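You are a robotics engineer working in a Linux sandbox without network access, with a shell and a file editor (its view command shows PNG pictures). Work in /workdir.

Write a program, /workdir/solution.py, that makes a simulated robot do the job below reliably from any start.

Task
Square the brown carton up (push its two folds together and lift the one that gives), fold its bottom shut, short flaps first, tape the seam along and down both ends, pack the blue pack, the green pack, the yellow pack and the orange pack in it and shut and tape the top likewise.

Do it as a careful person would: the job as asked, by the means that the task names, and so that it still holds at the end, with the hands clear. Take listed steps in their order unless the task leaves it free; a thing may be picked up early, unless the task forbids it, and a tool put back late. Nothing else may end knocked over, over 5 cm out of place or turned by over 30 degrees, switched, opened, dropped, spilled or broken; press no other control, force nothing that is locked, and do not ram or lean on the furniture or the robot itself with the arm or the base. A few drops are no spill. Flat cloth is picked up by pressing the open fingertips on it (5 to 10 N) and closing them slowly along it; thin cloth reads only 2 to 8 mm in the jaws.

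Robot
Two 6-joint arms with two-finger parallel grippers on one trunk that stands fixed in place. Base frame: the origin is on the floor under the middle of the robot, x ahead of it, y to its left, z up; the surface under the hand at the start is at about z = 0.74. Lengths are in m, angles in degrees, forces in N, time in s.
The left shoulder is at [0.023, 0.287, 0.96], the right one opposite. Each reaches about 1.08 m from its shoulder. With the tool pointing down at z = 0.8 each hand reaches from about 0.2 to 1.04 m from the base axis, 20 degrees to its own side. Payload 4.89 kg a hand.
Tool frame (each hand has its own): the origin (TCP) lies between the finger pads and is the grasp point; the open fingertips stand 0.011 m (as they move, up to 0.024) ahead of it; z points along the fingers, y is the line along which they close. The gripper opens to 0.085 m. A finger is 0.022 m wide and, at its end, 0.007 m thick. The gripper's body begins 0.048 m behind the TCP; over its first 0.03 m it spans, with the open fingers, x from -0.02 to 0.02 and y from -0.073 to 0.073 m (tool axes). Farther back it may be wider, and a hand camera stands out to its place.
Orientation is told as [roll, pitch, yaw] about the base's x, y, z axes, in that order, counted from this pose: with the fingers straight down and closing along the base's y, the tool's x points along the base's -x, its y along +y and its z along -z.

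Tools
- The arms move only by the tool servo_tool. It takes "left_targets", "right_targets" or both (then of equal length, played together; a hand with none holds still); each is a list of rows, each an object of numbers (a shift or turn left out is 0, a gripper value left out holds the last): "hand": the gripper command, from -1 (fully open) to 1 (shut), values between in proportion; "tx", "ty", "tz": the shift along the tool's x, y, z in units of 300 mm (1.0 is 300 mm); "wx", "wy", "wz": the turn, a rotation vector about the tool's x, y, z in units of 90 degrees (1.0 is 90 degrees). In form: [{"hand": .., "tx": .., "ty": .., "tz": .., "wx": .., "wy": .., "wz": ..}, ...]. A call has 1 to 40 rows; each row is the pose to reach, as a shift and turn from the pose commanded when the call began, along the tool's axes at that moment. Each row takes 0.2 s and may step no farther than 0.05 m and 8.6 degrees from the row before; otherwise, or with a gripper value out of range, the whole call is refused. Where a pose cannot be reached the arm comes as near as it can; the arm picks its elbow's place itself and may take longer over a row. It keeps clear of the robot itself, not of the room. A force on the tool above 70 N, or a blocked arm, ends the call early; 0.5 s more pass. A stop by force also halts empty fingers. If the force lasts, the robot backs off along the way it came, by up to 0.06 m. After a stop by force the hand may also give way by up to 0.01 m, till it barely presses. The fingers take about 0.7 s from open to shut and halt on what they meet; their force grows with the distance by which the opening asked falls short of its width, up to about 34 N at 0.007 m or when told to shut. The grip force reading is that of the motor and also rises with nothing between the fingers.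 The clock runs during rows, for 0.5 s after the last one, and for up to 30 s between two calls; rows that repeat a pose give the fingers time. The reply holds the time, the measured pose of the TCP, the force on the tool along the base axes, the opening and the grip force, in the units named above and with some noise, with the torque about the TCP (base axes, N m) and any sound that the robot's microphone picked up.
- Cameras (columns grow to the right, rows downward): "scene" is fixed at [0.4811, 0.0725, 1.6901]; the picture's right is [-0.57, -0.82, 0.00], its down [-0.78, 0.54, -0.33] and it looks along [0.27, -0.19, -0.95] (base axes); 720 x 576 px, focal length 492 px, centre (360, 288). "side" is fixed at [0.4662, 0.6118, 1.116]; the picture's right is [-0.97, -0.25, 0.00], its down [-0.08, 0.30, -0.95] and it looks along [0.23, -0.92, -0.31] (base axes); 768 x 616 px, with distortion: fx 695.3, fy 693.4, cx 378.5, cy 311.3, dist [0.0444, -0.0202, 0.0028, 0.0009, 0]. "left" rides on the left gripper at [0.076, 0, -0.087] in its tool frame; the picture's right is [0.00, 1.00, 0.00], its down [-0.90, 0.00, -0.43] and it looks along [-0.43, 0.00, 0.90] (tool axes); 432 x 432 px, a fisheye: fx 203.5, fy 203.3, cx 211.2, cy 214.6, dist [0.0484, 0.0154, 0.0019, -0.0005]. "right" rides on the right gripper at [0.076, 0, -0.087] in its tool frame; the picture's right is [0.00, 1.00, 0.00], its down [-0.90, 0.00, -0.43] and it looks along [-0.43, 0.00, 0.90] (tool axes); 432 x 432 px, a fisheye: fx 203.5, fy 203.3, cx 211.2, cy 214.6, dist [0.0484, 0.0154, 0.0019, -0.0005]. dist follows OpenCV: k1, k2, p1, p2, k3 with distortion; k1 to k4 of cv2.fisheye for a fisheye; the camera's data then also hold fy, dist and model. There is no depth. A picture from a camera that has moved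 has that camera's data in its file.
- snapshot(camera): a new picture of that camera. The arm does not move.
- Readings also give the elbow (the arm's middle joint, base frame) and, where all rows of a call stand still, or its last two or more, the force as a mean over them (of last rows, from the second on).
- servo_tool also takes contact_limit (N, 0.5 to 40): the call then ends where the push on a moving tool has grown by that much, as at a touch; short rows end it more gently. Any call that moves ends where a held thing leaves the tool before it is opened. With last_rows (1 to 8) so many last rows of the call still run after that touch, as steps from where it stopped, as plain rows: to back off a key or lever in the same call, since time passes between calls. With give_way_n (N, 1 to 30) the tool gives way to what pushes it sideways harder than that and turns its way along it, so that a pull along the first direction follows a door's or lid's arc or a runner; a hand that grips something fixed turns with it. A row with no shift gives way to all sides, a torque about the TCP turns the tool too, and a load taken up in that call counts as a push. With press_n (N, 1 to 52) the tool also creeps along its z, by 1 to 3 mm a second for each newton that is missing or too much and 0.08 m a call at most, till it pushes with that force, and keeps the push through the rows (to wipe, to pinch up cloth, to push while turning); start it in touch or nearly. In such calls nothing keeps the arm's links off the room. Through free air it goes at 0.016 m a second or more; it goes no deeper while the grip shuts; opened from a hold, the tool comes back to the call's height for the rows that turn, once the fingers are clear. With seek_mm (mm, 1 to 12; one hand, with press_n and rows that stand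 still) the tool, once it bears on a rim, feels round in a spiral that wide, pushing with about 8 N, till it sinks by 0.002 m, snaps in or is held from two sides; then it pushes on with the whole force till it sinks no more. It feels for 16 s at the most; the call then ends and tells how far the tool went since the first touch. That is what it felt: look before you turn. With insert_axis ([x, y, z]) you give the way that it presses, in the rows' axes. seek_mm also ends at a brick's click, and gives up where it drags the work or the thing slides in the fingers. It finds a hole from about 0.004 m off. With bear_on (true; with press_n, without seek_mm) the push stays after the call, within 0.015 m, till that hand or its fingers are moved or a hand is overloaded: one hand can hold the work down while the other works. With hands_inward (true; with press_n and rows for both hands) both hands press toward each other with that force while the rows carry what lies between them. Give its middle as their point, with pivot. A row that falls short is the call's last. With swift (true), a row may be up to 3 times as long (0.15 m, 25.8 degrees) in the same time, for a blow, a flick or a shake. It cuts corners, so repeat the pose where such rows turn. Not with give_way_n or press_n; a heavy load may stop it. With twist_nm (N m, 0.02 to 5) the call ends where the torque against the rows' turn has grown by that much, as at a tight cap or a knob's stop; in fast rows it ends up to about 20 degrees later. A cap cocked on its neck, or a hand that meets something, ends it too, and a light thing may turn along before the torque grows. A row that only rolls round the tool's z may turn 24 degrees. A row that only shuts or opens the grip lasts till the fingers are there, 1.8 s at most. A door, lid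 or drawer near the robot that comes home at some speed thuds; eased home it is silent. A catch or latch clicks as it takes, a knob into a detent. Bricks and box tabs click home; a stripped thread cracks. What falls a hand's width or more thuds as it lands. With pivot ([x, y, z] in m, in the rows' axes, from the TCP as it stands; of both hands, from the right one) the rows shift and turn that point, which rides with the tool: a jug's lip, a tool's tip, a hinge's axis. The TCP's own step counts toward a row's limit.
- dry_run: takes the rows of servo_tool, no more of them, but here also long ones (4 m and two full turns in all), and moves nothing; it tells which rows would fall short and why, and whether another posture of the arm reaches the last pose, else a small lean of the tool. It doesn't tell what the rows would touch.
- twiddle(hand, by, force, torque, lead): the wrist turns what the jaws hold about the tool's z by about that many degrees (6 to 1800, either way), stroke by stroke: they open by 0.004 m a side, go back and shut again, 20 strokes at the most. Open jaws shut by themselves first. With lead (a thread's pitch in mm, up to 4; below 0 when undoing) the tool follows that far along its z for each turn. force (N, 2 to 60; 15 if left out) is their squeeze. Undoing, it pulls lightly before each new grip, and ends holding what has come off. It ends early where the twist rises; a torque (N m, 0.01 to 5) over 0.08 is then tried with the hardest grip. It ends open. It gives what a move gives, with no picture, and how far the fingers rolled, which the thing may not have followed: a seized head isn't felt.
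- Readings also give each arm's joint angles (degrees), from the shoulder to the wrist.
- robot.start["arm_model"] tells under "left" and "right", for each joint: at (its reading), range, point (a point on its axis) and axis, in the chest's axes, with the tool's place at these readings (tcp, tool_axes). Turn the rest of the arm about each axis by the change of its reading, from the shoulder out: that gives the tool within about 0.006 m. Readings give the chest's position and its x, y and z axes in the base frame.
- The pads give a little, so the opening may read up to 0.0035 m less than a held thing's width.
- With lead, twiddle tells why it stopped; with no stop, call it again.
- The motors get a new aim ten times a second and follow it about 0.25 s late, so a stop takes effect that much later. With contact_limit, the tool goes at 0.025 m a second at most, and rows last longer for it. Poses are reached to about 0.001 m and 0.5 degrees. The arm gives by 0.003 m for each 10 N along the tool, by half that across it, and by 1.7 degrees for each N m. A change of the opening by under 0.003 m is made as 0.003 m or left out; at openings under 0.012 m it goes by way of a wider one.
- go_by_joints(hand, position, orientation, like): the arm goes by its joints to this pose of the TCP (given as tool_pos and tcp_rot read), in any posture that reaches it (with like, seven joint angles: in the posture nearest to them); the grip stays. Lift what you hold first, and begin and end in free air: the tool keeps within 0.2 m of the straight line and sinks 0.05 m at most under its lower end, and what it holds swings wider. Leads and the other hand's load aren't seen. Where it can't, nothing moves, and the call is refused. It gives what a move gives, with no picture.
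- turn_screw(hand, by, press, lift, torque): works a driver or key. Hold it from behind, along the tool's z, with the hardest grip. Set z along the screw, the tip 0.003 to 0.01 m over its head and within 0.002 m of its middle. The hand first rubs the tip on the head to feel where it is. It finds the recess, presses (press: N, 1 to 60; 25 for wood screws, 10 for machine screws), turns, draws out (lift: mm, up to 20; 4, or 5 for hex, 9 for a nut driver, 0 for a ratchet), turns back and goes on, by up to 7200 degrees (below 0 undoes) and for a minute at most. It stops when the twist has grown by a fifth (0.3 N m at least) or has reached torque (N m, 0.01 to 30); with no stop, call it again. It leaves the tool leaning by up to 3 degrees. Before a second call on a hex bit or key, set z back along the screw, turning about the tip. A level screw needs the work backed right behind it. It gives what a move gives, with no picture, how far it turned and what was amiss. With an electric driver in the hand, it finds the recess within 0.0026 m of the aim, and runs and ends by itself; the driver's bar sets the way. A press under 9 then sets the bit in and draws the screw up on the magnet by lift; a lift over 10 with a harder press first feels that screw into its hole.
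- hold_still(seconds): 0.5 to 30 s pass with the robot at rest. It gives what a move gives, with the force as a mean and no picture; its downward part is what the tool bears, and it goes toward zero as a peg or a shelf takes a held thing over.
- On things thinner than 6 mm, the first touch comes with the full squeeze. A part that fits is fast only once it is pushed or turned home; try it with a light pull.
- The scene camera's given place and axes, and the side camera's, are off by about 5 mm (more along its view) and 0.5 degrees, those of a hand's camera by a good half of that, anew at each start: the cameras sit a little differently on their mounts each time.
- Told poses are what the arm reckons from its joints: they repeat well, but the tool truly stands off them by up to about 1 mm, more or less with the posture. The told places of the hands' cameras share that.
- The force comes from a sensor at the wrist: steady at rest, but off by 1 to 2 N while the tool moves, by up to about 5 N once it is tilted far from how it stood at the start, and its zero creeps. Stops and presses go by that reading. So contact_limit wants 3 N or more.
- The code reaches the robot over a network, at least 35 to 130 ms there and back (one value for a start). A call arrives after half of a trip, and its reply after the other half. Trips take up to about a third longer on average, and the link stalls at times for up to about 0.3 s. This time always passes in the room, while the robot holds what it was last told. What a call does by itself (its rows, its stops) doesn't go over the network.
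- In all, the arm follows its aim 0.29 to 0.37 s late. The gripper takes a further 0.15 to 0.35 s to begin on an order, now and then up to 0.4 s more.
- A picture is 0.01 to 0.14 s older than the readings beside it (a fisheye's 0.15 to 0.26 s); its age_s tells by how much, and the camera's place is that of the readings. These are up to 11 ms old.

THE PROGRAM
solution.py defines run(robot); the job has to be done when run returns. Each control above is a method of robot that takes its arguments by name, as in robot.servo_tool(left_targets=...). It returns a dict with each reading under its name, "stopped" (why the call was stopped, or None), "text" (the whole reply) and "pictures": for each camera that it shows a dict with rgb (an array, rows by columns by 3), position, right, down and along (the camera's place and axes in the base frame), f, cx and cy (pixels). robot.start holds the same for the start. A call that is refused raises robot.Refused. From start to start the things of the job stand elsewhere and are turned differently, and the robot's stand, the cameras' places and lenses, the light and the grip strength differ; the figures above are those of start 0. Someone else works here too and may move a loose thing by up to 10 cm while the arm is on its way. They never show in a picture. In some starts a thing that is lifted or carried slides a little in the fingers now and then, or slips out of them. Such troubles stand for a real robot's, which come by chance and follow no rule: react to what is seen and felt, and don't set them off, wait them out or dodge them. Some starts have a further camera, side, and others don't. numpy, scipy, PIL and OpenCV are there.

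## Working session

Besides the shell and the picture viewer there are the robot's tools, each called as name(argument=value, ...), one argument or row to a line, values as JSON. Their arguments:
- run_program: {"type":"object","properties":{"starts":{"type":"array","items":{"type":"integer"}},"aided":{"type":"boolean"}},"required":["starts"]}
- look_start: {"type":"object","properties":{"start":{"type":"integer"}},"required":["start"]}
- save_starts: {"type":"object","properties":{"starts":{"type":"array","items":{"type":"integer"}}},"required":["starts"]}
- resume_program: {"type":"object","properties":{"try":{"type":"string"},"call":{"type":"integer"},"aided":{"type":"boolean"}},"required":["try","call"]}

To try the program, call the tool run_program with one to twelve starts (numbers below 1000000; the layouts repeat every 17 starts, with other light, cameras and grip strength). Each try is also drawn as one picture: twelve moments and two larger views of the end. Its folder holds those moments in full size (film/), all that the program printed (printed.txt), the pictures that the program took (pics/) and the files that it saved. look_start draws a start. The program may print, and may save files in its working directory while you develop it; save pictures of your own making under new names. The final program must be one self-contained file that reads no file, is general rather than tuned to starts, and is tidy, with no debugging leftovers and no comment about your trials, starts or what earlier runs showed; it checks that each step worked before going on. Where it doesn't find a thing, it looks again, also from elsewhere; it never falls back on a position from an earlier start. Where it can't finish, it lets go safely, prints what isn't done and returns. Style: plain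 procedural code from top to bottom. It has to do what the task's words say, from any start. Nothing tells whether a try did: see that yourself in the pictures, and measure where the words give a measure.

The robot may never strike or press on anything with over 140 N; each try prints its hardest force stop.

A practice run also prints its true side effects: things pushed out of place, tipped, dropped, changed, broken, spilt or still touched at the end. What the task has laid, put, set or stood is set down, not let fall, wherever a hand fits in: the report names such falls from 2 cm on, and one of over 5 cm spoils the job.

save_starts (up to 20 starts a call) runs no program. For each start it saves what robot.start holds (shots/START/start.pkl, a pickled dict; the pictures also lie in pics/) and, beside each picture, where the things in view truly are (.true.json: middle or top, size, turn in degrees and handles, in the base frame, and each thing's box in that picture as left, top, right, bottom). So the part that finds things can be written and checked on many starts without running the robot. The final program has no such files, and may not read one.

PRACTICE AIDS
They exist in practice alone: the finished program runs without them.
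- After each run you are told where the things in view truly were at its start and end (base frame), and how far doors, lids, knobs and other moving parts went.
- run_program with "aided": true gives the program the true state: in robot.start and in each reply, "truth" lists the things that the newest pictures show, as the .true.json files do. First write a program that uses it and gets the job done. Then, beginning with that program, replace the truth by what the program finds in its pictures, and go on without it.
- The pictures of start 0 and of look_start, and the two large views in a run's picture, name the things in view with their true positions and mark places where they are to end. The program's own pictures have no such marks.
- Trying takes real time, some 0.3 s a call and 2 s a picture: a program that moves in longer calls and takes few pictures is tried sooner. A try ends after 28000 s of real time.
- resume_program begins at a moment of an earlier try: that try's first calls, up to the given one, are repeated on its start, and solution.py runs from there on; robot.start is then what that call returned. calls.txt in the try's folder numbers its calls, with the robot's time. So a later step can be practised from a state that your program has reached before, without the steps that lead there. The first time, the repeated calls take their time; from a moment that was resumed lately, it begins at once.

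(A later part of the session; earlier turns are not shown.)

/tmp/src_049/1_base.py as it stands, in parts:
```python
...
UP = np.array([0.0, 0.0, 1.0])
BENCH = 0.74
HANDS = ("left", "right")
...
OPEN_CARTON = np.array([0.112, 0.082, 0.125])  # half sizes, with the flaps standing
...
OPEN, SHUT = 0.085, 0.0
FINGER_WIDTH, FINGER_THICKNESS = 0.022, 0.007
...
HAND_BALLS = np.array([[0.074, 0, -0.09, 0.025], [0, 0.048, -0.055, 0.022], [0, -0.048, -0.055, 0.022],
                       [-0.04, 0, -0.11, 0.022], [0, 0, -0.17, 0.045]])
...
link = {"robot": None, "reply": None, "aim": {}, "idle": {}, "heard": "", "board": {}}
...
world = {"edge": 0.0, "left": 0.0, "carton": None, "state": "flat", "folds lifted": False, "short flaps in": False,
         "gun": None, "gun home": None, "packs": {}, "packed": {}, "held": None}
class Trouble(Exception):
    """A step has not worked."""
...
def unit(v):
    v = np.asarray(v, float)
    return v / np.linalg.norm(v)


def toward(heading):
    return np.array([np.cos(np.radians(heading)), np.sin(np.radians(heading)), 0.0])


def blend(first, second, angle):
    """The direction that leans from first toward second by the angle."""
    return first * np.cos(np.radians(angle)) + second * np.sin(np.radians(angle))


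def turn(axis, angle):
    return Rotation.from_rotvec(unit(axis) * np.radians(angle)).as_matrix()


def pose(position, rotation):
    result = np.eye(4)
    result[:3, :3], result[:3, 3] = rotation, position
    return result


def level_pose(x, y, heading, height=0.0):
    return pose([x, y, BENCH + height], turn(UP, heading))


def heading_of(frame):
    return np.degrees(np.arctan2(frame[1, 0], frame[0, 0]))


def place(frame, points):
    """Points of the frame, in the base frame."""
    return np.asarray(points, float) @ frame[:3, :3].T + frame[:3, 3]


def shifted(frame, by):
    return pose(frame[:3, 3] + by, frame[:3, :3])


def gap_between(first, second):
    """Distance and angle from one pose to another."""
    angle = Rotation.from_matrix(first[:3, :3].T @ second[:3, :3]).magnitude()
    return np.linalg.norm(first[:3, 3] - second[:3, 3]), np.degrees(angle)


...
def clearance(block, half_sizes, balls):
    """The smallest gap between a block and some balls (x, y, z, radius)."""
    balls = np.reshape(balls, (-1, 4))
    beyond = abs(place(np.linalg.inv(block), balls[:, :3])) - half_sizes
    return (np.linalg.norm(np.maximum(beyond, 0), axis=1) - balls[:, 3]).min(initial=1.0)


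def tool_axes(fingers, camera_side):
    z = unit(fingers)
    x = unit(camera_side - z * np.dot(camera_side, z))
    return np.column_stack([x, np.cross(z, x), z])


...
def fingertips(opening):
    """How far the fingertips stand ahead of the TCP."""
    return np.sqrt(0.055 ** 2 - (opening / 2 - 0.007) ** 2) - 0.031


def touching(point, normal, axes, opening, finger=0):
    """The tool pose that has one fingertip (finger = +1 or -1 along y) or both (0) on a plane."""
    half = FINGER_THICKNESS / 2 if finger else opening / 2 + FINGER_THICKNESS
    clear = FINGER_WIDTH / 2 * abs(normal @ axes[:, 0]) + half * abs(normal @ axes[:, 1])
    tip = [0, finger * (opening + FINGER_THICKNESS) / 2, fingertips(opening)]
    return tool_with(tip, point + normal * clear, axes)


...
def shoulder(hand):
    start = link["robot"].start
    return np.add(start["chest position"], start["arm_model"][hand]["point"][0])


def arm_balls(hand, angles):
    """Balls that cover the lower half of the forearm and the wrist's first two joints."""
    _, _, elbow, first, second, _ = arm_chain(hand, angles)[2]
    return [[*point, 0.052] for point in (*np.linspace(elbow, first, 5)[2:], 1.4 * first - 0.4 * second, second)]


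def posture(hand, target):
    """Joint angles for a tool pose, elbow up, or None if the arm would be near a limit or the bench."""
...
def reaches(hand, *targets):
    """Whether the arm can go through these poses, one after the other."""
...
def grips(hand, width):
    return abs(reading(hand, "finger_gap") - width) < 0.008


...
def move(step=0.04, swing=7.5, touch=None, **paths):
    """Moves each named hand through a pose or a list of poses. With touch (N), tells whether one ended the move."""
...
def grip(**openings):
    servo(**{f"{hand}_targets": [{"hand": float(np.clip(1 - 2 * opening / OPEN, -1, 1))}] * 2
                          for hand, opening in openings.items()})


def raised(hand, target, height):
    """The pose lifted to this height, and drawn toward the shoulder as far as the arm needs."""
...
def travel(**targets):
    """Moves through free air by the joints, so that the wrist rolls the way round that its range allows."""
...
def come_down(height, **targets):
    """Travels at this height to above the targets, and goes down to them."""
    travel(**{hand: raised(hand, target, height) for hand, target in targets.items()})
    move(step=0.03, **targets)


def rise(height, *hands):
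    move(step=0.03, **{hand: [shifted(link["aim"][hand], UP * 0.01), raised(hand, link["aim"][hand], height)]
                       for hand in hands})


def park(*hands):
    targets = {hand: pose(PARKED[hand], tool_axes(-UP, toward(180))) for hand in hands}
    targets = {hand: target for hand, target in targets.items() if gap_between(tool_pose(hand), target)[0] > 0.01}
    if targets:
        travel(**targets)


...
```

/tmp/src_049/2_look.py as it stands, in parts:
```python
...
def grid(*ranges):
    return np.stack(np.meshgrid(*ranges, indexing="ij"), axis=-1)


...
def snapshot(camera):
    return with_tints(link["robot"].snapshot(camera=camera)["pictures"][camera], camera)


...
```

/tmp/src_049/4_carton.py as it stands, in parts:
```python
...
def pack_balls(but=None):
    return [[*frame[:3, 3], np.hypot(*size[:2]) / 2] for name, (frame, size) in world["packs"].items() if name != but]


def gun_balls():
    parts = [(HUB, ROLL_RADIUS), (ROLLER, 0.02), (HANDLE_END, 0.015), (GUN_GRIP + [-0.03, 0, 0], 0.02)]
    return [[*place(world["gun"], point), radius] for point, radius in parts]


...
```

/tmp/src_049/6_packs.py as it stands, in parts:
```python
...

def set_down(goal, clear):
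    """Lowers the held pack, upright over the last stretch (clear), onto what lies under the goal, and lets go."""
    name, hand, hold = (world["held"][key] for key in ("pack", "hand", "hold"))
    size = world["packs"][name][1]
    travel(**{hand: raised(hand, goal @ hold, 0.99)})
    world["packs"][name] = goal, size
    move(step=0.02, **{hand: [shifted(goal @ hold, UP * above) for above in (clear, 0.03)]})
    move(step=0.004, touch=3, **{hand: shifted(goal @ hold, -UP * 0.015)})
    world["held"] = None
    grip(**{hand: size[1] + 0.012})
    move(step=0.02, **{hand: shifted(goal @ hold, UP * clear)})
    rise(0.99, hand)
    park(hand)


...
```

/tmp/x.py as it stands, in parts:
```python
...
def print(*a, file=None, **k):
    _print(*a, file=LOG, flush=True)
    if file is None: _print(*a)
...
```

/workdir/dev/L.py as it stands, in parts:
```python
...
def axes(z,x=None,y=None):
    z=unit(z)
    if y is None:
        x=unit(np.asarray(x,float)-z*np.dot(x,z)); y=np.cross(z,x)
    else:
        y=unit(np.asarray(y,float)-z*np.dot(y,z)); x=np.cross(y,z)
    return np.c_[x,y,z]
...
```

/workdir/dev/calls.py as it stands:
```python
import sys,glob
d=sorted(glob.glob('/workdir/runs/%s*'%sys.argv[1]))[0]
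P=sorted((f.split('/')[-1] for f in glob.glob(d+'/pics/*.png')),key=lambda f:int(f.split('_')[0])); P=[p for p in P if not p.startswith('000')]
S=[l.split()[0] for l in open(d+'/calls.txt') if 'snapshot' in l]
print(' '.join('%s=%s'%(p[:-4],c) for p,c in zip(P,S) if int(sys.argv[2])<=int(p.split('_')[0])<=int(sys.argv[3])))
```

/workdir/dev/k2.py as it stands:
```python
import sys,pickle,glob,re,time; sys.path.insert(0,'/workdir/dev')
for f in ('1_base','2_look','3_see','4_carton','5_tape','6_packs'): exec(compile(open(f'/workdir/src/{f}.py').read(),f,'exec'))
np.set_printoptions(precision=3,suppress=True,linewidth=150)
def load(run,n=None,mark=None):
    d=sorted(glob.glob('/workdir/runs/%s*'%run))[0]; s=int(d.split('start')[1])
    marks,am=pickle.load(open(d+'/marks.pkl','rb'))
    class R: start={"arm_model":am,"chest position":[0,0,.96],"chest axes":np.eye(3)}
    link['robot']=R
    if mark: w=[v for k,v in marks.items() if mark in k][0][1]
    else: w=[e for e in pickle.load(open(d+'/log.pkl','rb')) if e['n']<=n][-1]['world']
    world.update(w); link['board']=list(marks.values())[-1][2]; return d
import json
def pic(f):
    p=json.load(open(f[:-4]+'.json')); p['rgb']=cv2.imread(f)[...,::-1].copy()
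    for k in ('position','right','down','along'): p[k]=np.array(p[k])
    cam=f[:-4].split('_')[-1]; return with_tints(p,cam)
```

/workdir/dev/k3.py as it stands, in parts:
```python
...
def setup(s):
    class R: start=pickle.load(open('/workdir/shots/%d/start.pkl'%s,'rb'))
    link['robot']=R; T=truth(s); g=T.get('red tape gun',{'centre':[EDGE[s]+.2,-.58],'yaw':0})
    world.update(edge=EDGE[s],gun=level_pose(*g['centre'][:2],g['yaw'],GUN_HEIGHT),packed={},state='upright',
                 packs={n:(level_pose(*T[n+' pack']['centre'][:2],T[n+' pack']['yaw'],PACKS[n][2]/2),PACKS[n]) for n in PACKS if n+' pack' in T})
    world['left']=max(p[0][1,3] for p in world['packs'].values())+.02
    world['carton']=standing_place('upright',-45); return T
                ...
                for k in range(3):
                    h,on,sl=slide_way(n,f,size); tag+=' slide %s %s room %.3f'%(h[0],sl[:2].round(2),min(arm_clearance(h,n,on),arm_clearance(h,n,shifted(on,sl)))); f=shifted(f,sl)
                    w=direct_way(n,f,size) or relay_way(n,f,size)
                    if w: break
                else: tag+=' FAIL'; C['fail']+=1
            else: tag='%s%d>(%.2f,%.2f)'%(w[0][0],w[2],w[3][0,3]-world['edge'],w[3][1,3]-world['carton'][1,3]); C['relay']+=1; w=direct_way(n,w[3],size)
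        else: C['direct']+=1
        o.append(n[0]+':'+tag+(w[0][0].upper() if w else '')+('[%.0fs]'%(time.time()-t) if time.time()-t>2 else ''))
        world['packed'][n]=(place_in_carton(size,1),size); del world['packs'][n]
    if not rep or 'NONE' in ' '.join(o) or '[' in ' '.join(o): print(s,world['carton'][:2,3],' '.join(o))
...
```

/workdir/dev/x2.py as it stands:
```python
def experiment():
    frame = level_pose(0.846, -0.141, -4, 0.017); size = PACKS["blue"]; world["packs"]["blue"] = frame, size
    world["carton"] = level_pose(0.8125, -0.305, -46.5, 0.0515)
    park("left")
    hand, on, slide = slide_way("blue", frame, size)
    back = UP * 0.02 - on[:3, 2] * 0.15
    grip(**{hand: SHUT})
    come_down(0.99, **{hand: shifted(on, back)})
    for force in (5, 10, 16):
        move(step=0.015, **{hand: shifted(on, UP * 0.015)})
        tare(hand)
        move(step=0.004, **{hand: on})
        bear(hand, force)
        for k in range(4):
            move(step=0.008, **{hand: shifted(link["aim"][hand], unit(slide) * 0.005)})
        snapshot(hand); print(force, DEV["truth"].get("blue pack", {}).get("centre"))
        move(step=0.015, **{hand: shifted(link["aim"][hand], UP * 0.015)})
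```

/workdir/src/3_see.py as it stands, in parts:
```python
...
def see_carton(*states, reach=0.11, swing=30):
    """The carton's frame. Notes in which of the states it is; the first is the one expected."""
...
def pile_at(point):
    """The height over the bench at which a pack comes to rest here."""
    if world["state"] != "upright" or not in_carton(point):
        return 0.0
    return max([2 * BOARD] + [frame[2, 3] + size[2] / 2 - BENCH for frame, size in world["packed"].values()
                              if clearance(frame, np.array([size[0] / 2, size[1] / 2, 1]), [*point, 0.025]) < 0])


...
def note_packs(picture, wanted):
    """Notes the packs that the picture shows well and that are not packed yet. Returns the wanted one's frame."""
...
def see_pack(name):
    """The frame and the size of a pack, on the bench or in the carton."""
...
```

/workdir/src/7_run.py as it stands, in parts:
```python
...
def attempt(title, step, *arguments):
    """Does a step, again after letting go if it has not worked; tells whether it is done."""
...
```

```bash
cd /workdir; python3 - <<'EOF'
s=open('src/6_packs.py').read()
head='''# ---------------------------------------------------------------- packing

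def pack_hold(size, heading, lean):
    """The pose of the tool in a pack's frame, with the camera toward this heading and the wrist leaning there."""
    return pose([0, 0, 0.028 - size[2] / 2], tool_axes(blend(-UP, -toward(heading), lean), toward(heading)))


def held_width(size, hold):
    return abs(hold[:3, 1]) @ size


def arm_clearance(hand, name, target, opening):
    """The smallest gap between an arm at this pose and the carton, the other packs and the bench; -1 out of reach."""
    angles = posture(hand, target)
    if angles is None:
        return -1.0
    balls = np.vstack([HAND_BALLS, grid([-0.007, 0.007], np.array([-0.5, 0.5]) * (opening + FINGER_THICKNESS),
                                        [fingertips(opening) - 0.004], [0.004]).reshape(-1, 4)])
    balls = np.vstack([np.column_stack([place(target, balls[:, :3]), balls[:, 3]]), arm_balls(hand, angles)])
    blocks = [(frame, np.array(size) / 2) for other, (frame, size) in world["packs"].items() if other != name]
    blocks += [(world["carton"], OPEN_CARTON), (level_pose(0, 0, -0, -0.01), np.array([9, 9, 0]))]
    return min(clearance(block, half, balls) for block, half in blocks)
'''
EOF
grep -n "orange\|slide" runs/049_start109/printed.txt; python3 dev/calls.py 049_start109 0 400 2>/dev/null | tail -5; ls runs/049_start109 runs/049_start109/film; grep -n "left" runs/049_start109/calls.txt | wc -l; sed -n 1,5p runs/049_start109/calls.txt | cut -c1-200
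```

```text
008_right=7 011_right=9 013_right=11 018_left=14 020_left=16 024_right=19 045_right=35 063_right=48 076_right=57 077_right=58 088_right=67 126_right=100 129_right=102 136_right=108 139_right=111 141_right=113 143_right=115 146_right=117 150_right=121 153_right=124 156_right=126 170_right=139 174_right=143 176_right=145 180_right=148 182_right=150 184_right=152 189_right=157 191_right=159 194_right=161 196_right=163 198_right=165 205_right=171 211_right=177 213_right=179 216_right=181 219_left=184 223_right=187 233_right=196 243_right=205 245_right=207 256_right=216 257_right=217 267_right=226 270_left=229 275_right=234 291_right=248 294_left=251 300_left=256 315_left=270 320_right=275 335_right=289 338_left=292 344_left=297 352_left=305 354_left=307 360_left=312 374_left=326 380_right=331 395_right=345 398_left=348
runs/049_start109:
calls.txt
film
film.png
pics
printed.txt
solution.py

runs/049_start109/film:
00_0s.png
01_43s.png
02_78s.png
03_130s.png
04_191s.png
05_268s.png
06_418s.png
07_584s.png
08_770s.png
09_902s.png
10_1058s.png
11_1186s.png
0
1 1.3 s servo_tool
2 2.2 s servo_tool
3 3.5 s servo_tool
4 4.4 s servo_tool
5 7.6 s servo_tool
```

```bash
cd /workdir; python3 - <<'EOF'
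import pickle
L=pickle.load(open('dev/layouts.pkl','rb'))
EDGE=[.544,.638,.56,.61,.64,.592,.602,.70,.556,.51,.70,.55,.55,.552,.58,.596,.608]
for s in range(17):
    T=L[s]; print(s,' | '.join('%s %.2f,%.2f'%(n[:14],t['centre'][0]-EDGE[s],t['centre'][1]) for n,t in T.items() if 'carton' not in n and 'centre' in t))
EOF
ls shots/7/pics shots/7
```

```text
0 blue pack 0.08,0.03 | green pack 0.23,-0.02 | yellow pack 0.31,0.11 | orange pack 0.31,0.01 | red tape gun 0.22,-0.57 | yellow plug 0.27,-0.89 | yellow lead 0.14,-0.81 | black cable re 0.54,-0.77 | yellow cable r 0.61,-0.62 | parcel tape ro 0.61,0.06
1 blue pack 0.12,0.04 | green pack 0.22,0.03 | yellow pack 0.26,0.15 | orange pack 0.12,0.16 | red tape gun 0.23,-0.53 | yellow plug 0.27,-0.79 | yellow lead 0.15,-0.76 | parcel tape ro 0.46,0.10
2 blue pack 0.10,0.09 | green pack 0.32,0.12 | yellow pack 0.19,0.17 | orange pack 0.09,0.17 | red tape gun 0.22,-0.44 | yellow plug 0.25,-0.79 | yellow lead 0.13,-0.71 | parcel tape ro 0.44,0.15
3 blue pack 0.07,0.17 | green pack 0.20,0.10 | yellow pack 0.28,0.24 | orange pack 0.16,0.20 | red tape gun 0.23,-0.42 | yellow plug 0.25,-0.73 | yellow lead 0.13,-0.66 | parcel tape ro 0.44,0.20
4 blue pack 0.06,0.09 | green pack 0.17,0.12 | yellow pack 0.28,0.20 | orange pack 0.08,0.22 | red tape gun 0.26,-0.47 | yellow plug 0.27,-0.79 | yellow lead 0.15,-0.71 | parcel tape ro 0.46,0.15
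5 blue pack 0.34,0.12 | green pack 0.21,0.04 | yellow pack 0.24,0.15 | orange pack 0.09,0.13 | red tape gun 0.32,-0.55 | yellow plug 0.27,-0.79 | yellow lead 0.15,-0.76 | black cable re 0.54,-0.72 | yellow cable r 0.61,-0.57 | parcel tape ro 0.61,0.11
6 blue pack 0.26,-0.03 | green pack 0.20,0.07 | yellow pack 0.32,0.09 | orange pack 0.06,0.11 | red tape gun 0.26,-0.61 | yellow plug 0.26,-0.89 | yellow lead 0.14,-0.81 | black cable re 0.53,-0.77 | yellow cable r 0.60,-0.62
7 blue pack 0.11,0.12 | green pack 0.16,0.01 | yellow pack 0.22,0.11 | orange pack 0.30,0.00 | red tape gun 0.23,-0.53 | yellow plug 0.26,-0.79 | yellow lead 0.14,-0.76 | parcel tape ro 0.45,0.10
8 blue pack 0.07,0.17 | green pack 0.31,0.08 | yellow pack 0.21,0.09 | orange pack 0.22,0.20 | red tape gun 0.22,-0.48 | yellow plug 0.26,-0.73 | yellow lead 0.13,-0.71 | parcel tape ro 0.44,0.15
9 blue pack 0.11,0.08 | green pack 0.07,0.18 | yellow pack 0.23,0.02 | orange pack 0.30,0.20 | red tape gun 0.19,-0.50 | yellow plug 0.25,-0.79 | yellow lead 0.13,-0.71 | parcel tape ro 0.44,0.15
10 blue pack 0.10,-0.10 | green pack 0.23,-0.11 | yellow pack 0.19,0.01 | orange pack 0.08,-0.01 | red tape gun 0.24,-0.64 | yellow plug 0.26,-0.94 | yellow lead 0.14,-0.86 | parcel tape ro 0.45,0.00
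11 blue pack 0.08,-0.03 | green pack 0.09,0.11 | yellow pack 0.28,0.09 | orange pack 0.22,-0.04 | red tape gun 0.26,-0.60 | yellow plug 0.26,-0.83 | yellow lead 0.14,-0.81 | black cable re 0.53,-0.77 | yellow cable r 0.60,-0.62 | parcel tape ro 0.60,0.06
12 blue pack 0.09,-0.05 | green pack 0.20,-0.06 | yellow pack 0.32,-0.08 | orange pack 0.25,0.07 | red tape gun 0.22,-0.64 | yellow plug 0.26,-0.89 | yellow lead 0.14,-0.86 | parcel tape ro 0.60,0.01
13 blue pack 0.07,0.15 | green pack 0.34,0.07 | yellow pack 0.25,0.13 | orange pack 0.17,0.10 | red tape gun 0.21,-0.49 | yellow plug 0.26,-0.79 | yellow lead 0.14,-0.71 | parcel tape ro 0.45,0.15
14 blue pack 0.17,0.20 | green pack 0.15,0.12 | yellow pack 0.35,0.14 | orange pack 0.07,0.20 | red tape gun 0.24,-0.51 | yellow plug 0.28,-0.79 | yellow lead 0.16,-0.71 | parcel tape ro 0.47,0.15
15 blue pack 0.18,0.03 | green pack 0.07,0.14 | yellow pack 0.09,-0.02 | orange pack 0.24,0.15 | red tape gun 0.23,-0.55 | yellow plug 0.27,-0.83 | yellow lead 0.14,-0.76 | black cable re 0.54,-0.72 | yellow cable r 0.61,-0.57 | parcel tape ro 0.61,0.11
16 blue pack 0.06,0.07 | green pack 0.19,0.11 | yellow pack 0.33,0.10 | orange pack 0.14,0.21 | red tape gun 0.29,-0.50 | yellow plug 0.25,-0.79 | yellow lead 0.13,-0.71 | black cable re 0.52,-0.67 | yellow cable r 0.59,-0.52 | parcel tape ro 0.44,0.15
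shots/7:
pics
start.pkl

shots/7/pics:
000_left.json
000_left.png
000_left.true.json
000_right.json
000_right.png
000_right.true.json
000_scene.json
000_scene.png
000_scene.true.json
000_side.json
000_side.png
000_side.true.json
```

View /workdir/shots/7/pics/000_scene.png

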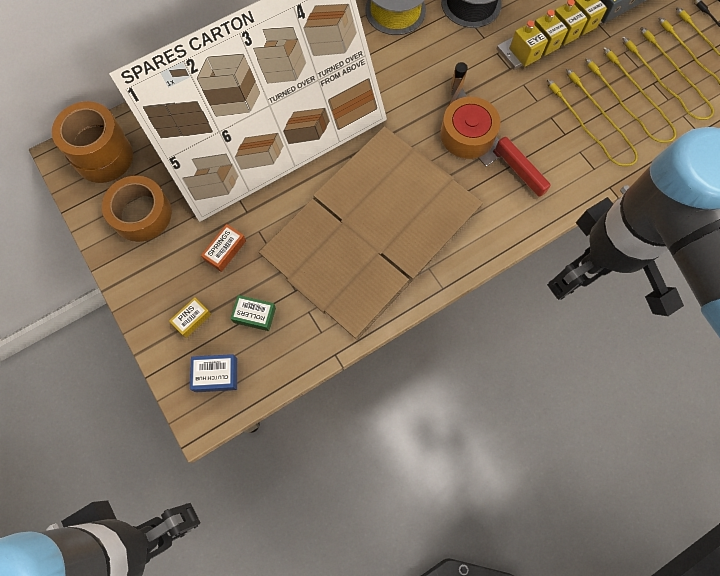

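```bash
cd /workdir; python3 - <<'EOF'
s=open('src/6_packs.py').read()
i=s.index('def set_down(')
new='''# ---------------------------------------------------------------- packing

def pack_hold(size, side, lean):
    """The pose of the tool in a pack's frame, with the camera to one side (a heading) and the wrist leaning there."""
    return pose([0, 0, 0.028 - size[2] / 2], tool_axes(blend(-UP, -toward(side), lean), toward(side)))


def held_width(size, side):
    return size[0] if side % 180 else size[1]


def arm_clearance(hand, name, target, opening):
    """The smallest gap between an arm at this pose and the carton, the other packs and the bench; -1 out of reach."""
    angles = posture(hand, target)
    if angles is None:
        return -1.0
    apart = (min(opening, OPEN) + FINGER_THICKNESS) / 2
    tips = grid([-0.007, 0.007], [-apart, apart], [0.01], [0.004]).reshape(-1, 4)
    body, tips = (np.column_stack([place(target, balls[:, :3]), balls[:, 3]]) for balls in (HAND_BALLS, tips))
    balls = np.vstack([body, arm_balls(hand, angles)])
    blocks = [(frame, np.array(size) / 2) for other, (frame, size) in world["packs"].items() if other != name]
    gaps = [clearance(*block, np.vstack([balls, tips])) for block in blocks + [(world["carton"], OPEN_CARTON)]]
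    return min(*gaps, *(balls[:, 2] - balls[:, 3] - BENCH))


def place_in_carton(size, side):
    """The frame of a pack on the lower of two piles, turned so that the hand's camera is toward the middle."""
    end = min((-1, 1), key=lambda end: round(pile_at(place(world["carton"], [end * 0.048, 0, 0])), 3))
    point = place(world["carton"], [end * 0.048, 0, 0])
    return level_pose(*point[:2], heading_of(world["carton"]) + 90 + 90 * end + side, pile_at(point) + size[2] / 2)


def workable(hand, name, grasp, width):
    """Whether the hand can get to this pose on the bench, and away from it, past the carton."""
    hover = shifted(grasp, UP * 0.09)
    if any(arm_clearance(hand, name, stop, width + 0.02) < 0.004 for stop in (grasp, hover)):
        return False
    way = [[*point, 0.05] for point in np.linspace(hover[:3, 3], raised(hand, hover, 0.99)[:3, 3], 5)]
    return clearance(world["carton"], OPEN_CARTON, way) > 0


def direct_way(name, frame, size):
    """The hand and the side of a hold with which the pack goes straight into the carton, if any does."""
    ways = []
    for hand, side in [(hand, side) for hand in HANDS for side in (0, 180)]:
        hold = pack_hold(size, side, 12)
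        grasp, inside = frame @ hold, place_in_carton(size, side) @ hold
        if workable(hand, name, grasp, size[1]) and reaches(hand, inside, shifted(inside, UP * 0.2)):
            room = min(arm_clearance(hand, name, grasp, size[1] + 0.02), 0.02)
            ways.append((room, posture(hand, grasp)[2], hand, side))
    return (*max(ways)[2:], 12, None) if ways else None


def free_for_pack(name, point, room):
    """Whether a pack at this point is well on the bench, this far from the other things."""
    return (0.05 < point[0] - world["edge"] < 0.34 and point[1] < world["left"]
            and clearance(pose(point, np.eye(3)), np.zeros(3), pack_balls(but=name) + gun_balls()) > room
            and clearance(world["carton"], OPEN_CARTON, [*point, 0]) > room)


def relay_way(name, frame, size):
    """A hand, a hold and a free place on the bench from which the pack can go on into the carton."""
    spots = grid(world["edge"] + np.arange(0.06, 0.22, 0.05), np.arange(-0.45, 0.25, 0.03), [frame[2, 3]])
    spots = sorted((spot for spot in spots.reshape(-1, 3) if free_for_pack(name, spot, 0.075)),
                   key=lambda spot: np.linalg.norm(spot - frame[:3, 3]) + 2 * np.linalg.norm(spot - shoulder("right")))
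    for hand, side, lean in [(hand, side, lean) for sides in ((0, 180), (90, 270))
                             for lean in (12, -10, 25, -25, 38, -38) for hand in HANDS for side in sides]:
        hold, width = pack_hold(size, side, lean), held_width(size, side)
        if width > OPEN - 0.012 or not workable(hand, name, frame @ hold, width):
            continue
        for spot in [spot for spot in spots if hand == "right" or spot[1] > world["carton"][1, 3]]:
            for goal in [pose(spot, turn(UP, heading_of(frame) + swing)) for swing in (0, 30, -30, 60, -60, 90, -90)]:
                if workable(hand, name, goal @ hold, width) and direct_way(name, goal, size):
                    return hand, side, lean, goal
    return None


def pushing_path(frame, size, slide, axes):
    """The poses in which shut fingers come down behind a pack, slide it and leave again."""
    back = -unit(slide)
    overhang = max(0.0, back @ axes[:, 2]) / -axes[2, 2] * (size[2] - 0.016)
    behind = frame[:3, 3] + UP * (0.016 - size[2] / 2) + back * (abs(back @ frame[:3, :3]) @ size / 2 + overhang)
    on, loose, away = touching(behind, back, axes, SHUT), back * 0.008, -axes[:, 2]
    return [shifted(on, by) for by in (loose + away * 0.15, loose + away * 0.05, loose,
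                                       slide, slide + loose, slide + loose + away * 0.15)]


def slide_way(name, frame, size):
    """A slide that brings a pack away from the other things and nearer to the robot; with a hand and its path."""
    def merit(slide):
        end = frame[:3, 3] + slide
        room = min(clearance(world["carton"], OPEN_CARTON, [*end, size[0] / 2]),
                   clearance(shifted(frame, slide), np.array(size) / 2, pack_balls(but=name)) + 0.03, 0.06)
        return room - 0.5 * max(0.9, np.linalg.norm(end - shoulder("left"))) - 0.05 * np.linalg.norm(slide)

    slides = [frame[:3, :3] @ toward(side) * length for side in (0, 90, 180, 270) for length in (0.04, 0.07, 0.1)]
    for slide in sorted(slides, key=merit, reverse=True):
        if all(free_for_pack(name, frame[:3, 3] + slide * share, size[1] / 2) for share in (0.6, 1.0)):
            for hand, heading, lean in [(hand, heading, lean) for lean in (0.2, 0.5, 0.9) for hand in HANDS
                                        for heading in sorted(range(-150, 151, 30), key=abs)]:
                path = pushing_path(frame, size, slide, tool_axes(toward(heading) * lean - UP, -toward(heading)))
                if all(arm_clearance(hand, name, stop, SHUT) > 0.004 for stop in path):
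                    return slide, hand, path
    raise Trouble(f"the {name} pack cannot be reached")


def slide_pack(name, frame, size):
    """Pushes a pack that neither hand can take to a better place."""
    slide, hand, path = slide_way(name, frame, size)
    grip(**{hand: SHUT})
    come_down(0.99, **{hand: path[0]})
    move(step=0.02, **{hand: path[1]})
    if move(step=0.005, touch=6, **{hand: path[2]}):
        raise Trouble(f"the fingers find no room behind the {name} pack")
    move(step=0.008, **{hand: path[3:]})
    world["packs"][name] = shifted(frame, slide), size
    rise(0.99, hand)
    park(hand)


def take_pack(name):
    """Picks a pack up. Returns the side of the hold and, if it cannot go straight in, a place to relay it to."""
    frame, size = world["packs"][name]
    for _ in range(5):
        way = direct_way(name, frame, size) or relay_way(name, frame, size)
        if way is None:
            slide_pack(name, frame, size)
            see_carton("upright", reach=0.05, swing=15)
            park("right")
            frame, size = see_pack(name)
            continue
        hand, side, lean, relay = way
        hold, width = pack_hold(size, side, lean), held_width(size, side)
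        grip(**{hand: width + 0.02})
        come_down(1.0, **{hand: shifted(frame @ hold, UP * 0.09)})
        seen = note_packs(snapshot(hand), name)
        if seen is not None and world["packs"][name][1] == size:
            seen = min((seen, seen @ pose([0, 0, 0], turn(UP, 180))), key=lambda one: gap_between(frame, one)[1])
            shift, angle = gap_between(frame, seen)
            if shift < 0.02 and angle < 12:
                frame = seen
                break
        rise(1.0, hand)
        park(hand)
        frame, size = see_pack(name)
    else:
        raise Trouble(f"the {name} pack cannot be reached")
    move(step=0.02, **{hand: shifted(frame @ hold, UP * 0.04)})
    if move(step=0.005, touch=6, **{hand: frame @ hold}):
        raise Trouble(f"the fingers have come down on the {name} pack")
    grip(**{hand: SHUT})
    if not grips(hand, width):
        raise Trouble(f"the {name} pack is not between the fingers")
    world["packs"][name] = frame, size
    world["held"] = {"name": f"{name} pack", "hand": hand, "width": width, "pack": name, "hold": hold, "from": frame}
    move(step=0.015, **{hand: shifted(frame @ hold, UP * 0.08)})
    rise(0.99, hand)
    return side, relay


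'''
t=s[i:].replace('''    name, hand, hold = (world["held"][key] for key in ("pack", "hand", "hold"))
    size = world["packs"][name][1]
    travel(**{hand: raised(hand, goal @ hold, 0.99)})
    world["packs"][name] = goal, size
''','''    name, hand, hold, width = (world["held"][key] for key in ("pack", "hand", "hold", "width"))
    travel(**{hand: raised(hand, goal @ hold, 0.99)})
    world["packs"][name] = goal, world["packs"][name][1]
''').replace("size[1] + 0.012","width + 0.012")
open('src/6_packs.py','w').write(new+t)
k=open('dev/k3.py').read()
k=k.replace("""                    h,on,sl=slide_way(n,f,size); tag+=' slide %s %s room %.3f'%(h[0],sl[:2].round(2),min(arm_clearance(h,n,on),arm_clearance(h,n,shifted(on,sl)))); f=shifted(f,sl)
""","""                    try: sl,h,path=slide_way(n,f,size)
                    except Trouble: tag+=' NOSLIDE FAIL'; C['noslide']+=1; break
                    tag+=' slide %s %s z%s'%(h[0],sl[:2].round(2),path[0][:2,2].round(1)); f=shifted(f,sl)@pose([*rng.normal(0,.004,2),0],turn(UP,rng.normal(0,12)))
""").replace("tag='%s%d>(%.2f,%.2f)'%(w[0][0],w[2],","C['long']+=w[1]%180>0; tag='%s%d/%d>(%.2f,%.2f)'%(w[0][0],w[1],w[2],").replace("place_in_carton(size,1)","place_in_carton(size,0)")
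open('dev/k3.py','w').write(k)
EOF
time python3 dev/k3.py 12
```

```text
0 [ 0.71 -0.2 ] b:R g:R y:R o:R
1 [ 0.753 -0.185] b:R g:R y:l0/12>(0.06,0.21)R o:R
2 [ 0.71  -0.145] b:L g:L y:L o:R
3 [ 0.725 -0.1  ] b:L g:L y:L o:L
4 [ 0.755 -0.145] b:R g:l0/12>(0.06,0.20)R y:l180/12>(0.06,0.20)R o:l0/12>(0.06,0.20)R
5 [ 0.71 -0.11] b:L g:L y:L o:L
6 [ 0.717 -0.14 ] b:L g:L y:L o:R
7 [ 0.815 -0.18 ] b:R g:l0/-10>(0.06,0.21)R y:l180/12>(0.06,0.21)R o:NONE(0.30,0.00,h-66) slide l [-0.06 -0.03] z[ 0.6 -0.3]L[3s]
8 [ 0.71 -0.1 ] b:L g:L y:L o:L
9 [ 0.71 -0.18] b:R g:L y:R o:l0/12>(0.06,0.15)R
10 [ 0.815 -0.31 ] b:R g:R y:R o:R
11 [ 0.71 -0.24] b:R g:R y:R o:R
12 [ 0.71  -0.275] b:R g:R y:R o:R
13 [ 0.71 -0.12] b:L g:L y:L o:L
14 [ 0.71 -0.1 ] b:r270/12>(0.06,-0.17)R g:L y:L o:L
15 [ 0.711 -0.245] b:R g:R y:R o:l0/12>(0.06,0.21)R
16 [ 0.723 -0.16 ] b:R g:L y:l180/25>(0.06,0.22)R o:R
7 [ 0.815 -0.18 ] b:l90/12>(0.06,0.27)R g:l0/-10>(0.06,0.21)R y:l180/12>(0.06,0.21)R o:NONE(0.30,0.00,h-66) slide l [-0.06 -0.03] z[ 0.6 -0.3]L[2s]
10 [ 0.815 -0.31 ] b:R g:NONE(0.30,-0.12,h-153) NOSLIDE FAIL[8s] y:R o:R
7 [ 0.815 -0.18 ] b:R g:l0/-10>(0.06,0.21)R y:l180/25>(0.06,0.21)R o:NONE(0.30,0.00,h-66) slide l [-0.06 -0.03] z[ 0.6 -0.3]L[3s]
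10 [ 0.815 -0.31 ] b:NONE(0.06,-0.14,h-22) slide l [0.01 0.04] z[ 0.4 -0.2] slide l [ 0.04 -0.  ] z[0.2 0. ]R g:R y:R o:R
7 [ 0.815 -0.18 ] b:R g:l0/-10>(0.06,0.21)R y:l180/12>(0.06,0.21)R o:NONE(0.30,0.00,h-66) slide l [-0.06 -0.03] z[ 0.6 -0.3]L[2s]
14 [ 0.71 -0.1 ] b:L g:NONE(0.14,0.06,h-174) slide l [0.07 0.01] z[ 0.2 -0.4]L y:L o:L
7 [ 0.815 -0.18 ] b:R g:l0/-10>(0.06,0.21)R y:l180/12>(0.06,0.21)R o:NONE(0.30,0.00,h-66) slide l [-0.06 -0.03] z[ 0.6 -0.3]L[2s]
10 [ 0.815 -0.31 ] b:R g:NONE(0.23,-0.11,h-156) slide l [-0.06 -0.03] z[ 0.3 -0.6]R[2s] y:R o:R
16 [ 0.723 -0.16 ] b:NONE(0.08,0.02,h-104) slide l [0.01 0.04] z[ 0.4 -0.2]R g:L y:l180/25>(0.06,0.22)R o:R
10 [ 0.815 -0.31 ] b:NONE(0.16,-0.13,h7) slide r [ 0.   -0.04] z[ 0.1 -0.2] NOSLIDE FAIL[5s] g:R y:R o:R
12 [ 0.71  -0.275] b:NONE(0.09,-0.13,h111) slide l [-0.04 -0.01] z[ 0.4 -0.2]R g:R y:R o:R
1 [ 0.753 -0.185] b:NONE(0.09,-0.01,h-168) slide l [0.07 0.02] z[ 0.1 -0.2]L g:R y:l0/12>(0.06,0.21)R o:R
7 [ 0.815 -0.18 ] b:R g:l0/-10>(0.06,0.21)R y:l180/25>(0.06,0.21)R o:NONE(0.30,0.00,h-66) slide l [-0.06 -0.03] z[ 0.6 -0.3]L[2s]
7 [ 0.815 -0.18 ] b:R g:l0/-10>(0.06,0.21)R y:l270/38>(0.06,0.21)R o:NONE(0.30,0.00,h-66) slide l [-0.06 -0.03] z[ 0.6 -0.3] slide l [-0.04  0.01] z[ 0.6 -0.3]R[4s]
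0 [ 0.71 -0.2 ] b:NONE(0.13,-0.02,h-16) slide l [-0.07  0.02] z[ 0.  -0.2]R g:R y:R o:R
7 [ 0.815 -0.18 ] b:R g:r0/-10>(0.06,-0.18)R y:l180/12>(0.06,0.21)R o:NONE(0.30,0.00,h-66) slide l [-0.06 -0.03] z[ 0.6 -0.3]L[2s]
5 [ 0.71 -0.11] b:NONE(0.39,0.04,h-141) NOSLIDE FAIL g:L y:L o:L
7 [ 0.815 -0.18 ] b:R g:l0/-10>(0.06,0.21)R y:l270/25>(0.06,0.21)R o:NONE(0.30,0.00,h-66) slide l [-0.06 -0.03] z[ 0.6 -0.3]L[2s]
5 [ 0.71 -0.11] b:NONE(0.35,0.06,h-141) slide l [-0.02  0.03] z[0.4 0. ]L g:L y:L o:L
7 [ 0.815 -0.18 ] b:R g:l0/-10>(0.06,0.21)R y:l180/12>(0.06,0.21)R o:NONE(0.36,-0.05,h-68) NOSLIDE FAIL[3s]
Counter({'direct': 655, 'relay': 140, 'none': 21, 'long': 19, 'noslide': 4})
real	2m3.113s
user	2m2.798s
sys	0m0.364s
```

```bash
cd /workdir; cat > /tmp/t.py <<'EOF'
__name__='x'
exec(open('/workdir/dev/k3.py').read())
for s in range(17):
    setup(s); o=[]
    for n in list(world['packs']):
        f,size=world['packs'][n]
        g=f@pack_hold(size,0,12); a=(size[1]+.02)/2+.007
        tips=np.array([[*place(g,[x,y,.01]),0] for x in (-.011,0,.011) for y in (-a,a)])
        o.append('%s %.0f'%(n[0],1000*min([1]+[clearance(F,np.array(S)/2,tips) for k,(F,S) in world['packs'].items() if k!=n])))
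        del world['packs'][n]
    print(s,o)
EOF
python3 /tmp/t.py
```

```text
0 ['b 103', 'g 37', 'y 19', 'o 1000']
1 ['b 31', 'g 62', 'y 96', 'o 1000']
2 ['b 47', 'g 98', 'y 17', 'o 1000']
3 ['b 24', 'g 45', 'y 82', 'o 1000']
4 ['b 55', 'g 74', 'y 126', 'o 1000']
5 ['b 50', 'g 41', 'y 86', 'o 1000']
6 ['b 53', 'g 57', 'y 221', 'o 1000']
7 ['b 48', 'g 71', 'y 85', 'o 1000']
8 ['b 95', 'g 34', 'y 51', 'o 1000']
9 ['b 70', 'g 173', 'y 133', 'o 1000']
10 ['b 23', 'g 51', 'y 57', 'o 1000']
11 ['b 62', 'g 137', 'y 87', 'o 1000']
12 ['b 37', 'g 52', 'y 105', 'o 1000']
13 ['b 52', 'g 33', 'y 23', 'o 1000']
14 ['b 4', 'g 49', 'y 240', 'o 1000']
15 ['b 29', 'g 86', 'y 178', 'o 1000']
16 ['b 59', 'g 57', 'y 159', 'o 1000']
```

```bash
cd /workdir; python3 - <<'EOF'
def sub(f,a,b):
    s=open(f).read(); assert s.count(a)==1,(f,a,s.count(a)); open(f,'w').write(s.replace(a,b))
sub('src/6_packs.py','''    tips = grid([-0.007, 0.007], [-apart, apart], [0.01], [0.004]).reshape(-1, 4)
''','''    tips = grid([-0.01, 0.01], [-apart, apart], [0.01], [0.0]).reshape(-1, 4)
''')
sub('src/6_packs.py','''            room = min(arm_clearance(hand, name, grasp, size[1] + 0.02), 0.02)
            ways.append((room, posture(hand, grasp)[2], hand, side))
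''','''            ways.append((min(arm_clearance(hand, name, grasp, SHUT), 0.02), posture(hand, grasp)[2], hand, side))
''')
open('dev/x2.py','w').write('''

def experiment():
    link["reply"] = link["reply"]
    park("left", "right")
    for name in ("blue",):
        print(attempt("pack the %s pack" % name, pack_one, name))
    attempt("take the hands clear", let_go)
''')
EOF
python3 dev/k3.py 1 | grep -v "^[0-9]* .* b:[LR] g:[LR] y:[LR] o:[LR]$"; bash dev/bv.sh dev/x2.py; python3 dev/res2.py 050_start112 238
```

```text
1 [ 0.753 -0.185] b:R g:R y:l0/12>(0.06,0.21)R o:R
4 [ 0.755 -0.145] b:R g:l0/12>(0.06,0.20)R y:l180/12>(0.06,0.20)R o:l0/12>(0.06,0.20)R
7 [ 0.815 -0.18 ] b:R g:l0/-10>(0.06,0.21)R y:l180/12>(0.06,0.21)R o:NONE(0.30,0.00,h-66) slide l [-0.06 -0.03] z[ 0.6 -0.3]L[2s]
9 [ 0.71 -0.18] b:R g:L y:R o:l0/12>(0.06,0.15)R
15 [ 0.711 -0.245] b:R g:R y:R o:l0/12>(0.06,0.21)R
16 [ 0.723 -0.16 ] b:R g:L y:l180/25>(0.06,0.22)R o:R
Counter({'direct': 58, 'relay': 9, 'none': 1, 'long': 0})
```

resume_program(
  try="049_start112",
  call=263,
  aided=true,
)

```text
start 112: the program ran to its end; ended at 640 s after 25 calls; force stops 0; side effects: none; picture: runs/055_start112/film.png
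truly, at the start (base frame, m): brown carton middle [0.827, -0.314, 0.742], turned -66.0 degrees; blue pack middle [0.8, -0.103, 0.757], turned -9.0 degrees; brown carton inside top [0.788, -0.331, 0.818], turned -66.0 degrees; green pack middle [0.933, -0.106, 0.755], turned -156.0 degrees; yellow pack middle [0.885, 0.009, 0.753], turned 160.0 degrees; orange pack middle [0.776, -0.011, 0.754], turned 52.0 degrees; brown carton left bottom flap middle [0.739, -0.32, 0.748], turned to 0.0 degrees (shut 90.0, open 0.0); brown carton front bottom flap middle [0.748, -0.349, 0.742], turned to 0.0 degrees (shut 90.0, open 0.0); brown carton back bottom flap middle [0.808, -0.486, 0.751], turned to 0.0 degrees (shut 90.0, open 0.0); brown carton left wall middle [0.814, -0.286, 0.748], turned to 2.0 degrees (shut 90.0, open 0.0); brown carton right bottom flap middle [0.824, -0.512, 0.744], turned to -0.0 degrees (shut 90.0, open 0.0); brown carton back wall middle [0.887, -0.451, 0.751], turned to 178.0 degrees (shut 90.0, open 0.0)
truly, at the end (base frame, m): brown carton middle [0.867, -0.253, 0.79], turned -46.0 degrees; blue pack middle [0.777, -0.275, 0.764], turned -45.0 degrees; brown carton inside top [0.812, -0.307, 0.748], turned -46.0 degrees; green pack middle [0.933, -0.106, 0.755], turned -156.0 degrees; yellow pack middle [0.885, 0.009, 0.753], turned 160.0 degrees; orange pack middle [0.776, -0.011, 0.754], turned 52.0 degrees; brown carton back top flap middle [0.759, -0.362, 0.876], turned to 1.1 degrees (shut 90.0, open 0.0)
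truly, parts that move: brown carton left bottom flap turns from 90 (shut) to 0 (open) degrees: 0 at the start, 0 to 89.8 on the way, 89.7 at the end; brown carton front bottom flap turns from 90 (shut) to 0 (open) degrees: 0 at the start, 0 to 90.1 on the way, 90.1 at the end; brown carton back bottom flap turns from 90 (shut) to 0 (open) degrees: 0 at the start, 0 to 90 on the way, 90 at the end; brown carton left wall turns from 90 (shut) to 0 (open) degrees: 2 at the start, 2 to 88.8 on the way, 88.8 at the end; brown carton right bottom flap turns from 90 (shut) to 0 (open) degrees: -0 at the start, -0 to 89.8 on the way, 89.7 at the end; brown carton back wall turns from 90 (shut) to 0 (open) degrees: 178 at the start, 91.2 to 178 on the way, 91.2 at the end; brown carton left top flap turns from 90 (shut) to 0 (open) degrees: -0 at the start, -0 to -0 on the way, -0 at the end; brown carton front top flap turns from 90 (shut) to 0 (open) degrees: 0.9 at the start, 0.9 to 0.9 on the way, 0.9 at the end
True
```

```bash
cd /workdir; cut -c1-230 runs/055_start112/moves.txt | head -60; sed -n 255,300p runs/049_start112/calls.txt | tr '\n' ';'
```

```text
239 t570  | l [0.7888, -0.0998, 1.0322] F[0.6, 0.7, 0.3] g0.0000 r [0.4009, -0.5004, 1.1002] F[-0.1, 0.5, 0.0] g0.0604 
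240 t575 travel:328 park:348 experiment:1622 | l [0.4022, 0.451, 1.101] F[0.5, 0.3, 1.2] g0.0000 r [0.4009, -0.5003, 1.1002] F[-0.3, 0.3, 0.7] g0.0604 
== 240 pack the blue pack
241 t582 travel:328 look_at:449 search:458 | l [0.7888, -0.1005, 1.0284] F[0.5, 0.9, 0.3] g0.0000 r [0.4006, -0.5006, 1.1002] F[-0.6, 0.3, 0.4] g0.0604 
   >> 242 blue 0.91 [ 0.8449 -0.14    0.757 ]  -5.1 -1.0 h0.1 ([0.85, -0.139, 0.757], 0)
   >> 242 green 0.92 [ 0.9273 -0.108   0.755 ]  -5.7 -2.0 h0.1 ([0.933, -0.106, 0.755], 0)
   >> 242 yellow 0.83 [0.8802 0.0067 0.753 ]  -4.8 -2.3 h-0.5 ([0.885, 0.009, 0.753], 0)
   >> 242 orange 0.91 [ 0.7719 -0.0139  0.754 ]  -4.1 -2.9 h0.1 ([0.776, -0.011, 0.754], 0)
   >> 243 blue 0.91 [ 0.8451 -0.1399  0.757 ]  -4.9 -0.9 h-0.4 ([0.85, -0.139, 0.757], 0)
   >> 243 green 0.92 [ 0.9273 -0.1079  0.755 ]  -5.7 -1.9 h0.1 ([0.933, -0.106, 0.755], 0)
   >> 243 yellow 0.84 [0.8803 0.0067 0.753 ]  -4.7 -2.3 h-0.5 ([0.885, 0.009, 0.753], 0)
   >> 243 orange 0.90 [ 0.7718 -0.0142  0.754 ]  -4.2 -3.2 h0.1 ([0.776, -0.011, 0.754], 0)
244 t590 travel:328 park:348 see_pack:780 | l [0.3995, 0.4494, 1.0991] F[0.5, 0.2, 1.0] g0.0000 r [0.4008, -0.5004, 1.1002] F[-0.2, 0.3, 0.1] g0.0604 
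245 t592 grip:305 take_pack:1407 pack_one:1455 | l [0.3995, 0.4494, 1.0991] F[0.4, 0.7, 1.0] g0.0000 r [0.4008, -0.5004, 1.1002] F[-0.5, 0.3, 0.2] g0.0766 
246 t600 travel:328 come_down:335 take_pack:1408 | l [0.3995, 0.4496, 1.0992] F[0.3, 0.7, 0.4] g0.0000 r [0.8169, -0.1509, 1.001] F[-0.6, 0.0, 1.4] g0.0766 
247 t602 come_down:336 take_pack:1408 pack_one:1455 | l [0.3994, 0.4495, 1.0991] F[0.3, 0.6, 0.5] g0.0000 r [0.8452, -0.1402, 0.8601] F[-0.4, 0.4, 2.1] g0.0766 
   >> 248 blue 0.85 [ 0.8502 -0.1404  0.757 ]  0.2 -1.4 h-0.4 ([0.85, -0.139, 0.757], 0)
   >> 248 green 0.89 [ 0.9372 -0.1078  0.755 ]  4.2 -1.8 h-0.5 ([0.933, -0.106, 0.755], 0)
   >> 248 yellow 0.94 [0.8883 0.0123 0.753 ]  3.3 3.3 h-3.0 ([0.885, 0.009, 0.753], 0)
   >> 248 orange 0.00   False ([0.776, -0.011, 0.754], 0)
249 t604 take_pack:1421 pack_one:1455 attempt:1495 | l [0.3994, 0.4495, 1.0992] F[0.4, 0.4, 0.8] g0.0000 r [0.8508, -0.1401, 0.8096] F[-0.4, 0.2, 1.5] g0.0766 
250 t606 take_pack:1422 pack_one:1455 attempt:1495 | l [0.3995, 0.4495, 1.0991] F[0.5, 0.6, 0.5] g0.0000 r [0.8509, -0.1407, 0.7697] F[-0.6, -0.1, 1.4] g0.0766 
251 t608 grip:305 take_pack:1424 pack_one:1455 | l [0.3994, 0.4495, 1.0992] F[0.2, 0.7, 0.4] g0.0000 r [0.8509, -0.1403, 0.7702] F[-0.5, 0.7, 4.0] g0.0561 
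252 t610 take_pack:1429 pack_one:1455 attempt:1495 | l [0.3996, 0.4494, 1.0991] F[0.5, 0.8, 0.8] g0.0000 r [0.8505, -0.1406, 0.8491] F[-0.8, 0.8, -2.8] g0.0561 
253 t612 rise:340 take_pack:1430 pack_one:1455 | l [0.3996, 0.4494, 1.0991] F[0.3, 0.7, 0.5] g0.0000 r [0.8228, -0.1513, 0.9918] F[-1.2, 0.5, -2.9] g0.0561 
254 t614 travel:328 set_down:1437 pack_one:1457 | l [0.3997, 0.4493, 1.0991] F[0.2, 0.4, 0.6] g0.0000 r [0.7784, -0.276, 0.9898] F[-0.3, 0.6, -2.7] g0.0561 
255 t616 set_down:1439 pack_one:1457 attempt:1495 | l [0.3995, 0.4495, 1.0991] F[0.3, 0.2, 0.9] g0.0000 r [0.7782, -0.2758, 0.8051] F[-1.0, 0.1, -2.6] g0.0561 
256 t619 set_down:1440 pack_one:1457 attempt:1495 | l [0.3996, 0.4494, 1.0991] F[0.6, 0.5, 0.5] g0.0000 r [0.7784, -0.2761, 0.7776] F[-0.5, 0.0, -1.2] g0.0561 stopped in row 9 (right hand): the force on the tool changed by as much
257 t620 grip:305 set_down:1442 pack_one:1457 | l [0.3995, 0.4494, 1.0991] F[0.2, 0.3, 0.9] g0.0000 r [0.7784, -0.276, 0.7777] F[-0.8, 0.1, 1.3] g0.0683 
258 t623 set_down:1443 pack_one:1457 attempt:1495 | l [0.3995, 0.4494, 1.0991] F[0.5, 0.1, 1.0] g0.0000 r [0.7785, -0.2755, 0.965] F[-0.8, 0.3, 0.5] g0.0683 
259 t624 rise:340 set_down:1444 pack_one:1457 | l [0.3995, 0.4494, 1.0991] F[0.5, 0.1, 1.0] g0.0000 r [0.7787, -0.2754, 0.9904] F[-0.8, -0.1, 0.5] g0.0683 
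260 t631 travel:328 park:348 set_down:1445 | l [0.3995, 0.4495, 1.0991] F[0.3, 0.6, 0.6] g0.0000 r [0.4011, -0.5007, 1.0993] F[0.1, 0.4, 0.3] g0.0683 
261 t635 travel:328 look_at:449 search:458 | l [0.3994, 0.4495, 1.0991] F[0.4, 0.2, 0.6] g0.0000 r [0.8181, -0.2685, 1.0364] F[-0.6, 0.3, 0.1] g0.0683 
   >> 262 blue 0.88 [ 0.7761 -0.2713  0.764 ]  -0.9 3.7 h0.3 ([0.777, -0.275, 0.764], 0)
   >> 262 green 0.00   False ([0.933, -0.106, 0.755], 0)
   >> 262 yellow 0.89 [0.8885 0.021  0.753 ]  3.5 12.0 h2.1 ([0.885, 0.009, 0.753], 0)
   >> 262 orange 0.92 [0.776 0.001 0.754]  -0.0 12.0 h0.7 ([0.776, -0.011, 0.754], 0)
263 t640 travel:328 park:348 see_pack:780 | l [0.3995, 0.4494, 1.0992] F[0.2, 0.4, 0.9] g0.0000 r [0.3986, -0.4992, 1.0976] F[0.0, -0.4, 0.4] g0.0683 
True
== 263 take the hands clear
255 550.0 s servo_tool;256 550.9 s servo_tool;257 551.8 s servo_tool;258 553.0 s servo_tool;259 556.1 s servo_tool;260 562.0 s servo_tool;261 567.9 s servo_tool;262 568.0 s snapshot;263 568.6 s snapshot;264 575.1 s servo_tool;265 578.6 s servo_tool;266 583.5 s servo_tool;267 584.6 s servo_tool;268 587.5 s servo_tool;269 589.0 s servo_tool;270 589.9 s servo_tool;271 590.7 s servo_tool;272 594.2 s servo_tool;273 596.9 s servo_tool;274 598.0 s servo_tool;275 603.1 s servo_tool;276 606.8 s servo_tool;277 606.9 s snapshot;278 610.7 s servo_tool;279 616.7 s servo_tool;280 616.8 s snapshot;281 618.5 s servo_tool;282 618.6 s snapshot;283 624.5 s servo_tool;284 628.7 s servo_tool;285 634.2 s servo_tool;286 635.3 s servo_tool;287 638.2 s servo_tool;288 639.7 s servo_tool;289 640.6 s servo_tool;290 644.0 s servo_tool;291 646.7 s servo_tool;292 648.0 s servo_tool;293 652.7 s servo_tool;294 656.4 s servo_tool;295 656.5 s snapshot;296 660.4 s servo_tool;297 665.5 s servo_tool;298 665.6 s snapshot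;299 667.4 s servo_tool;300 667.5 s snapshot;
```

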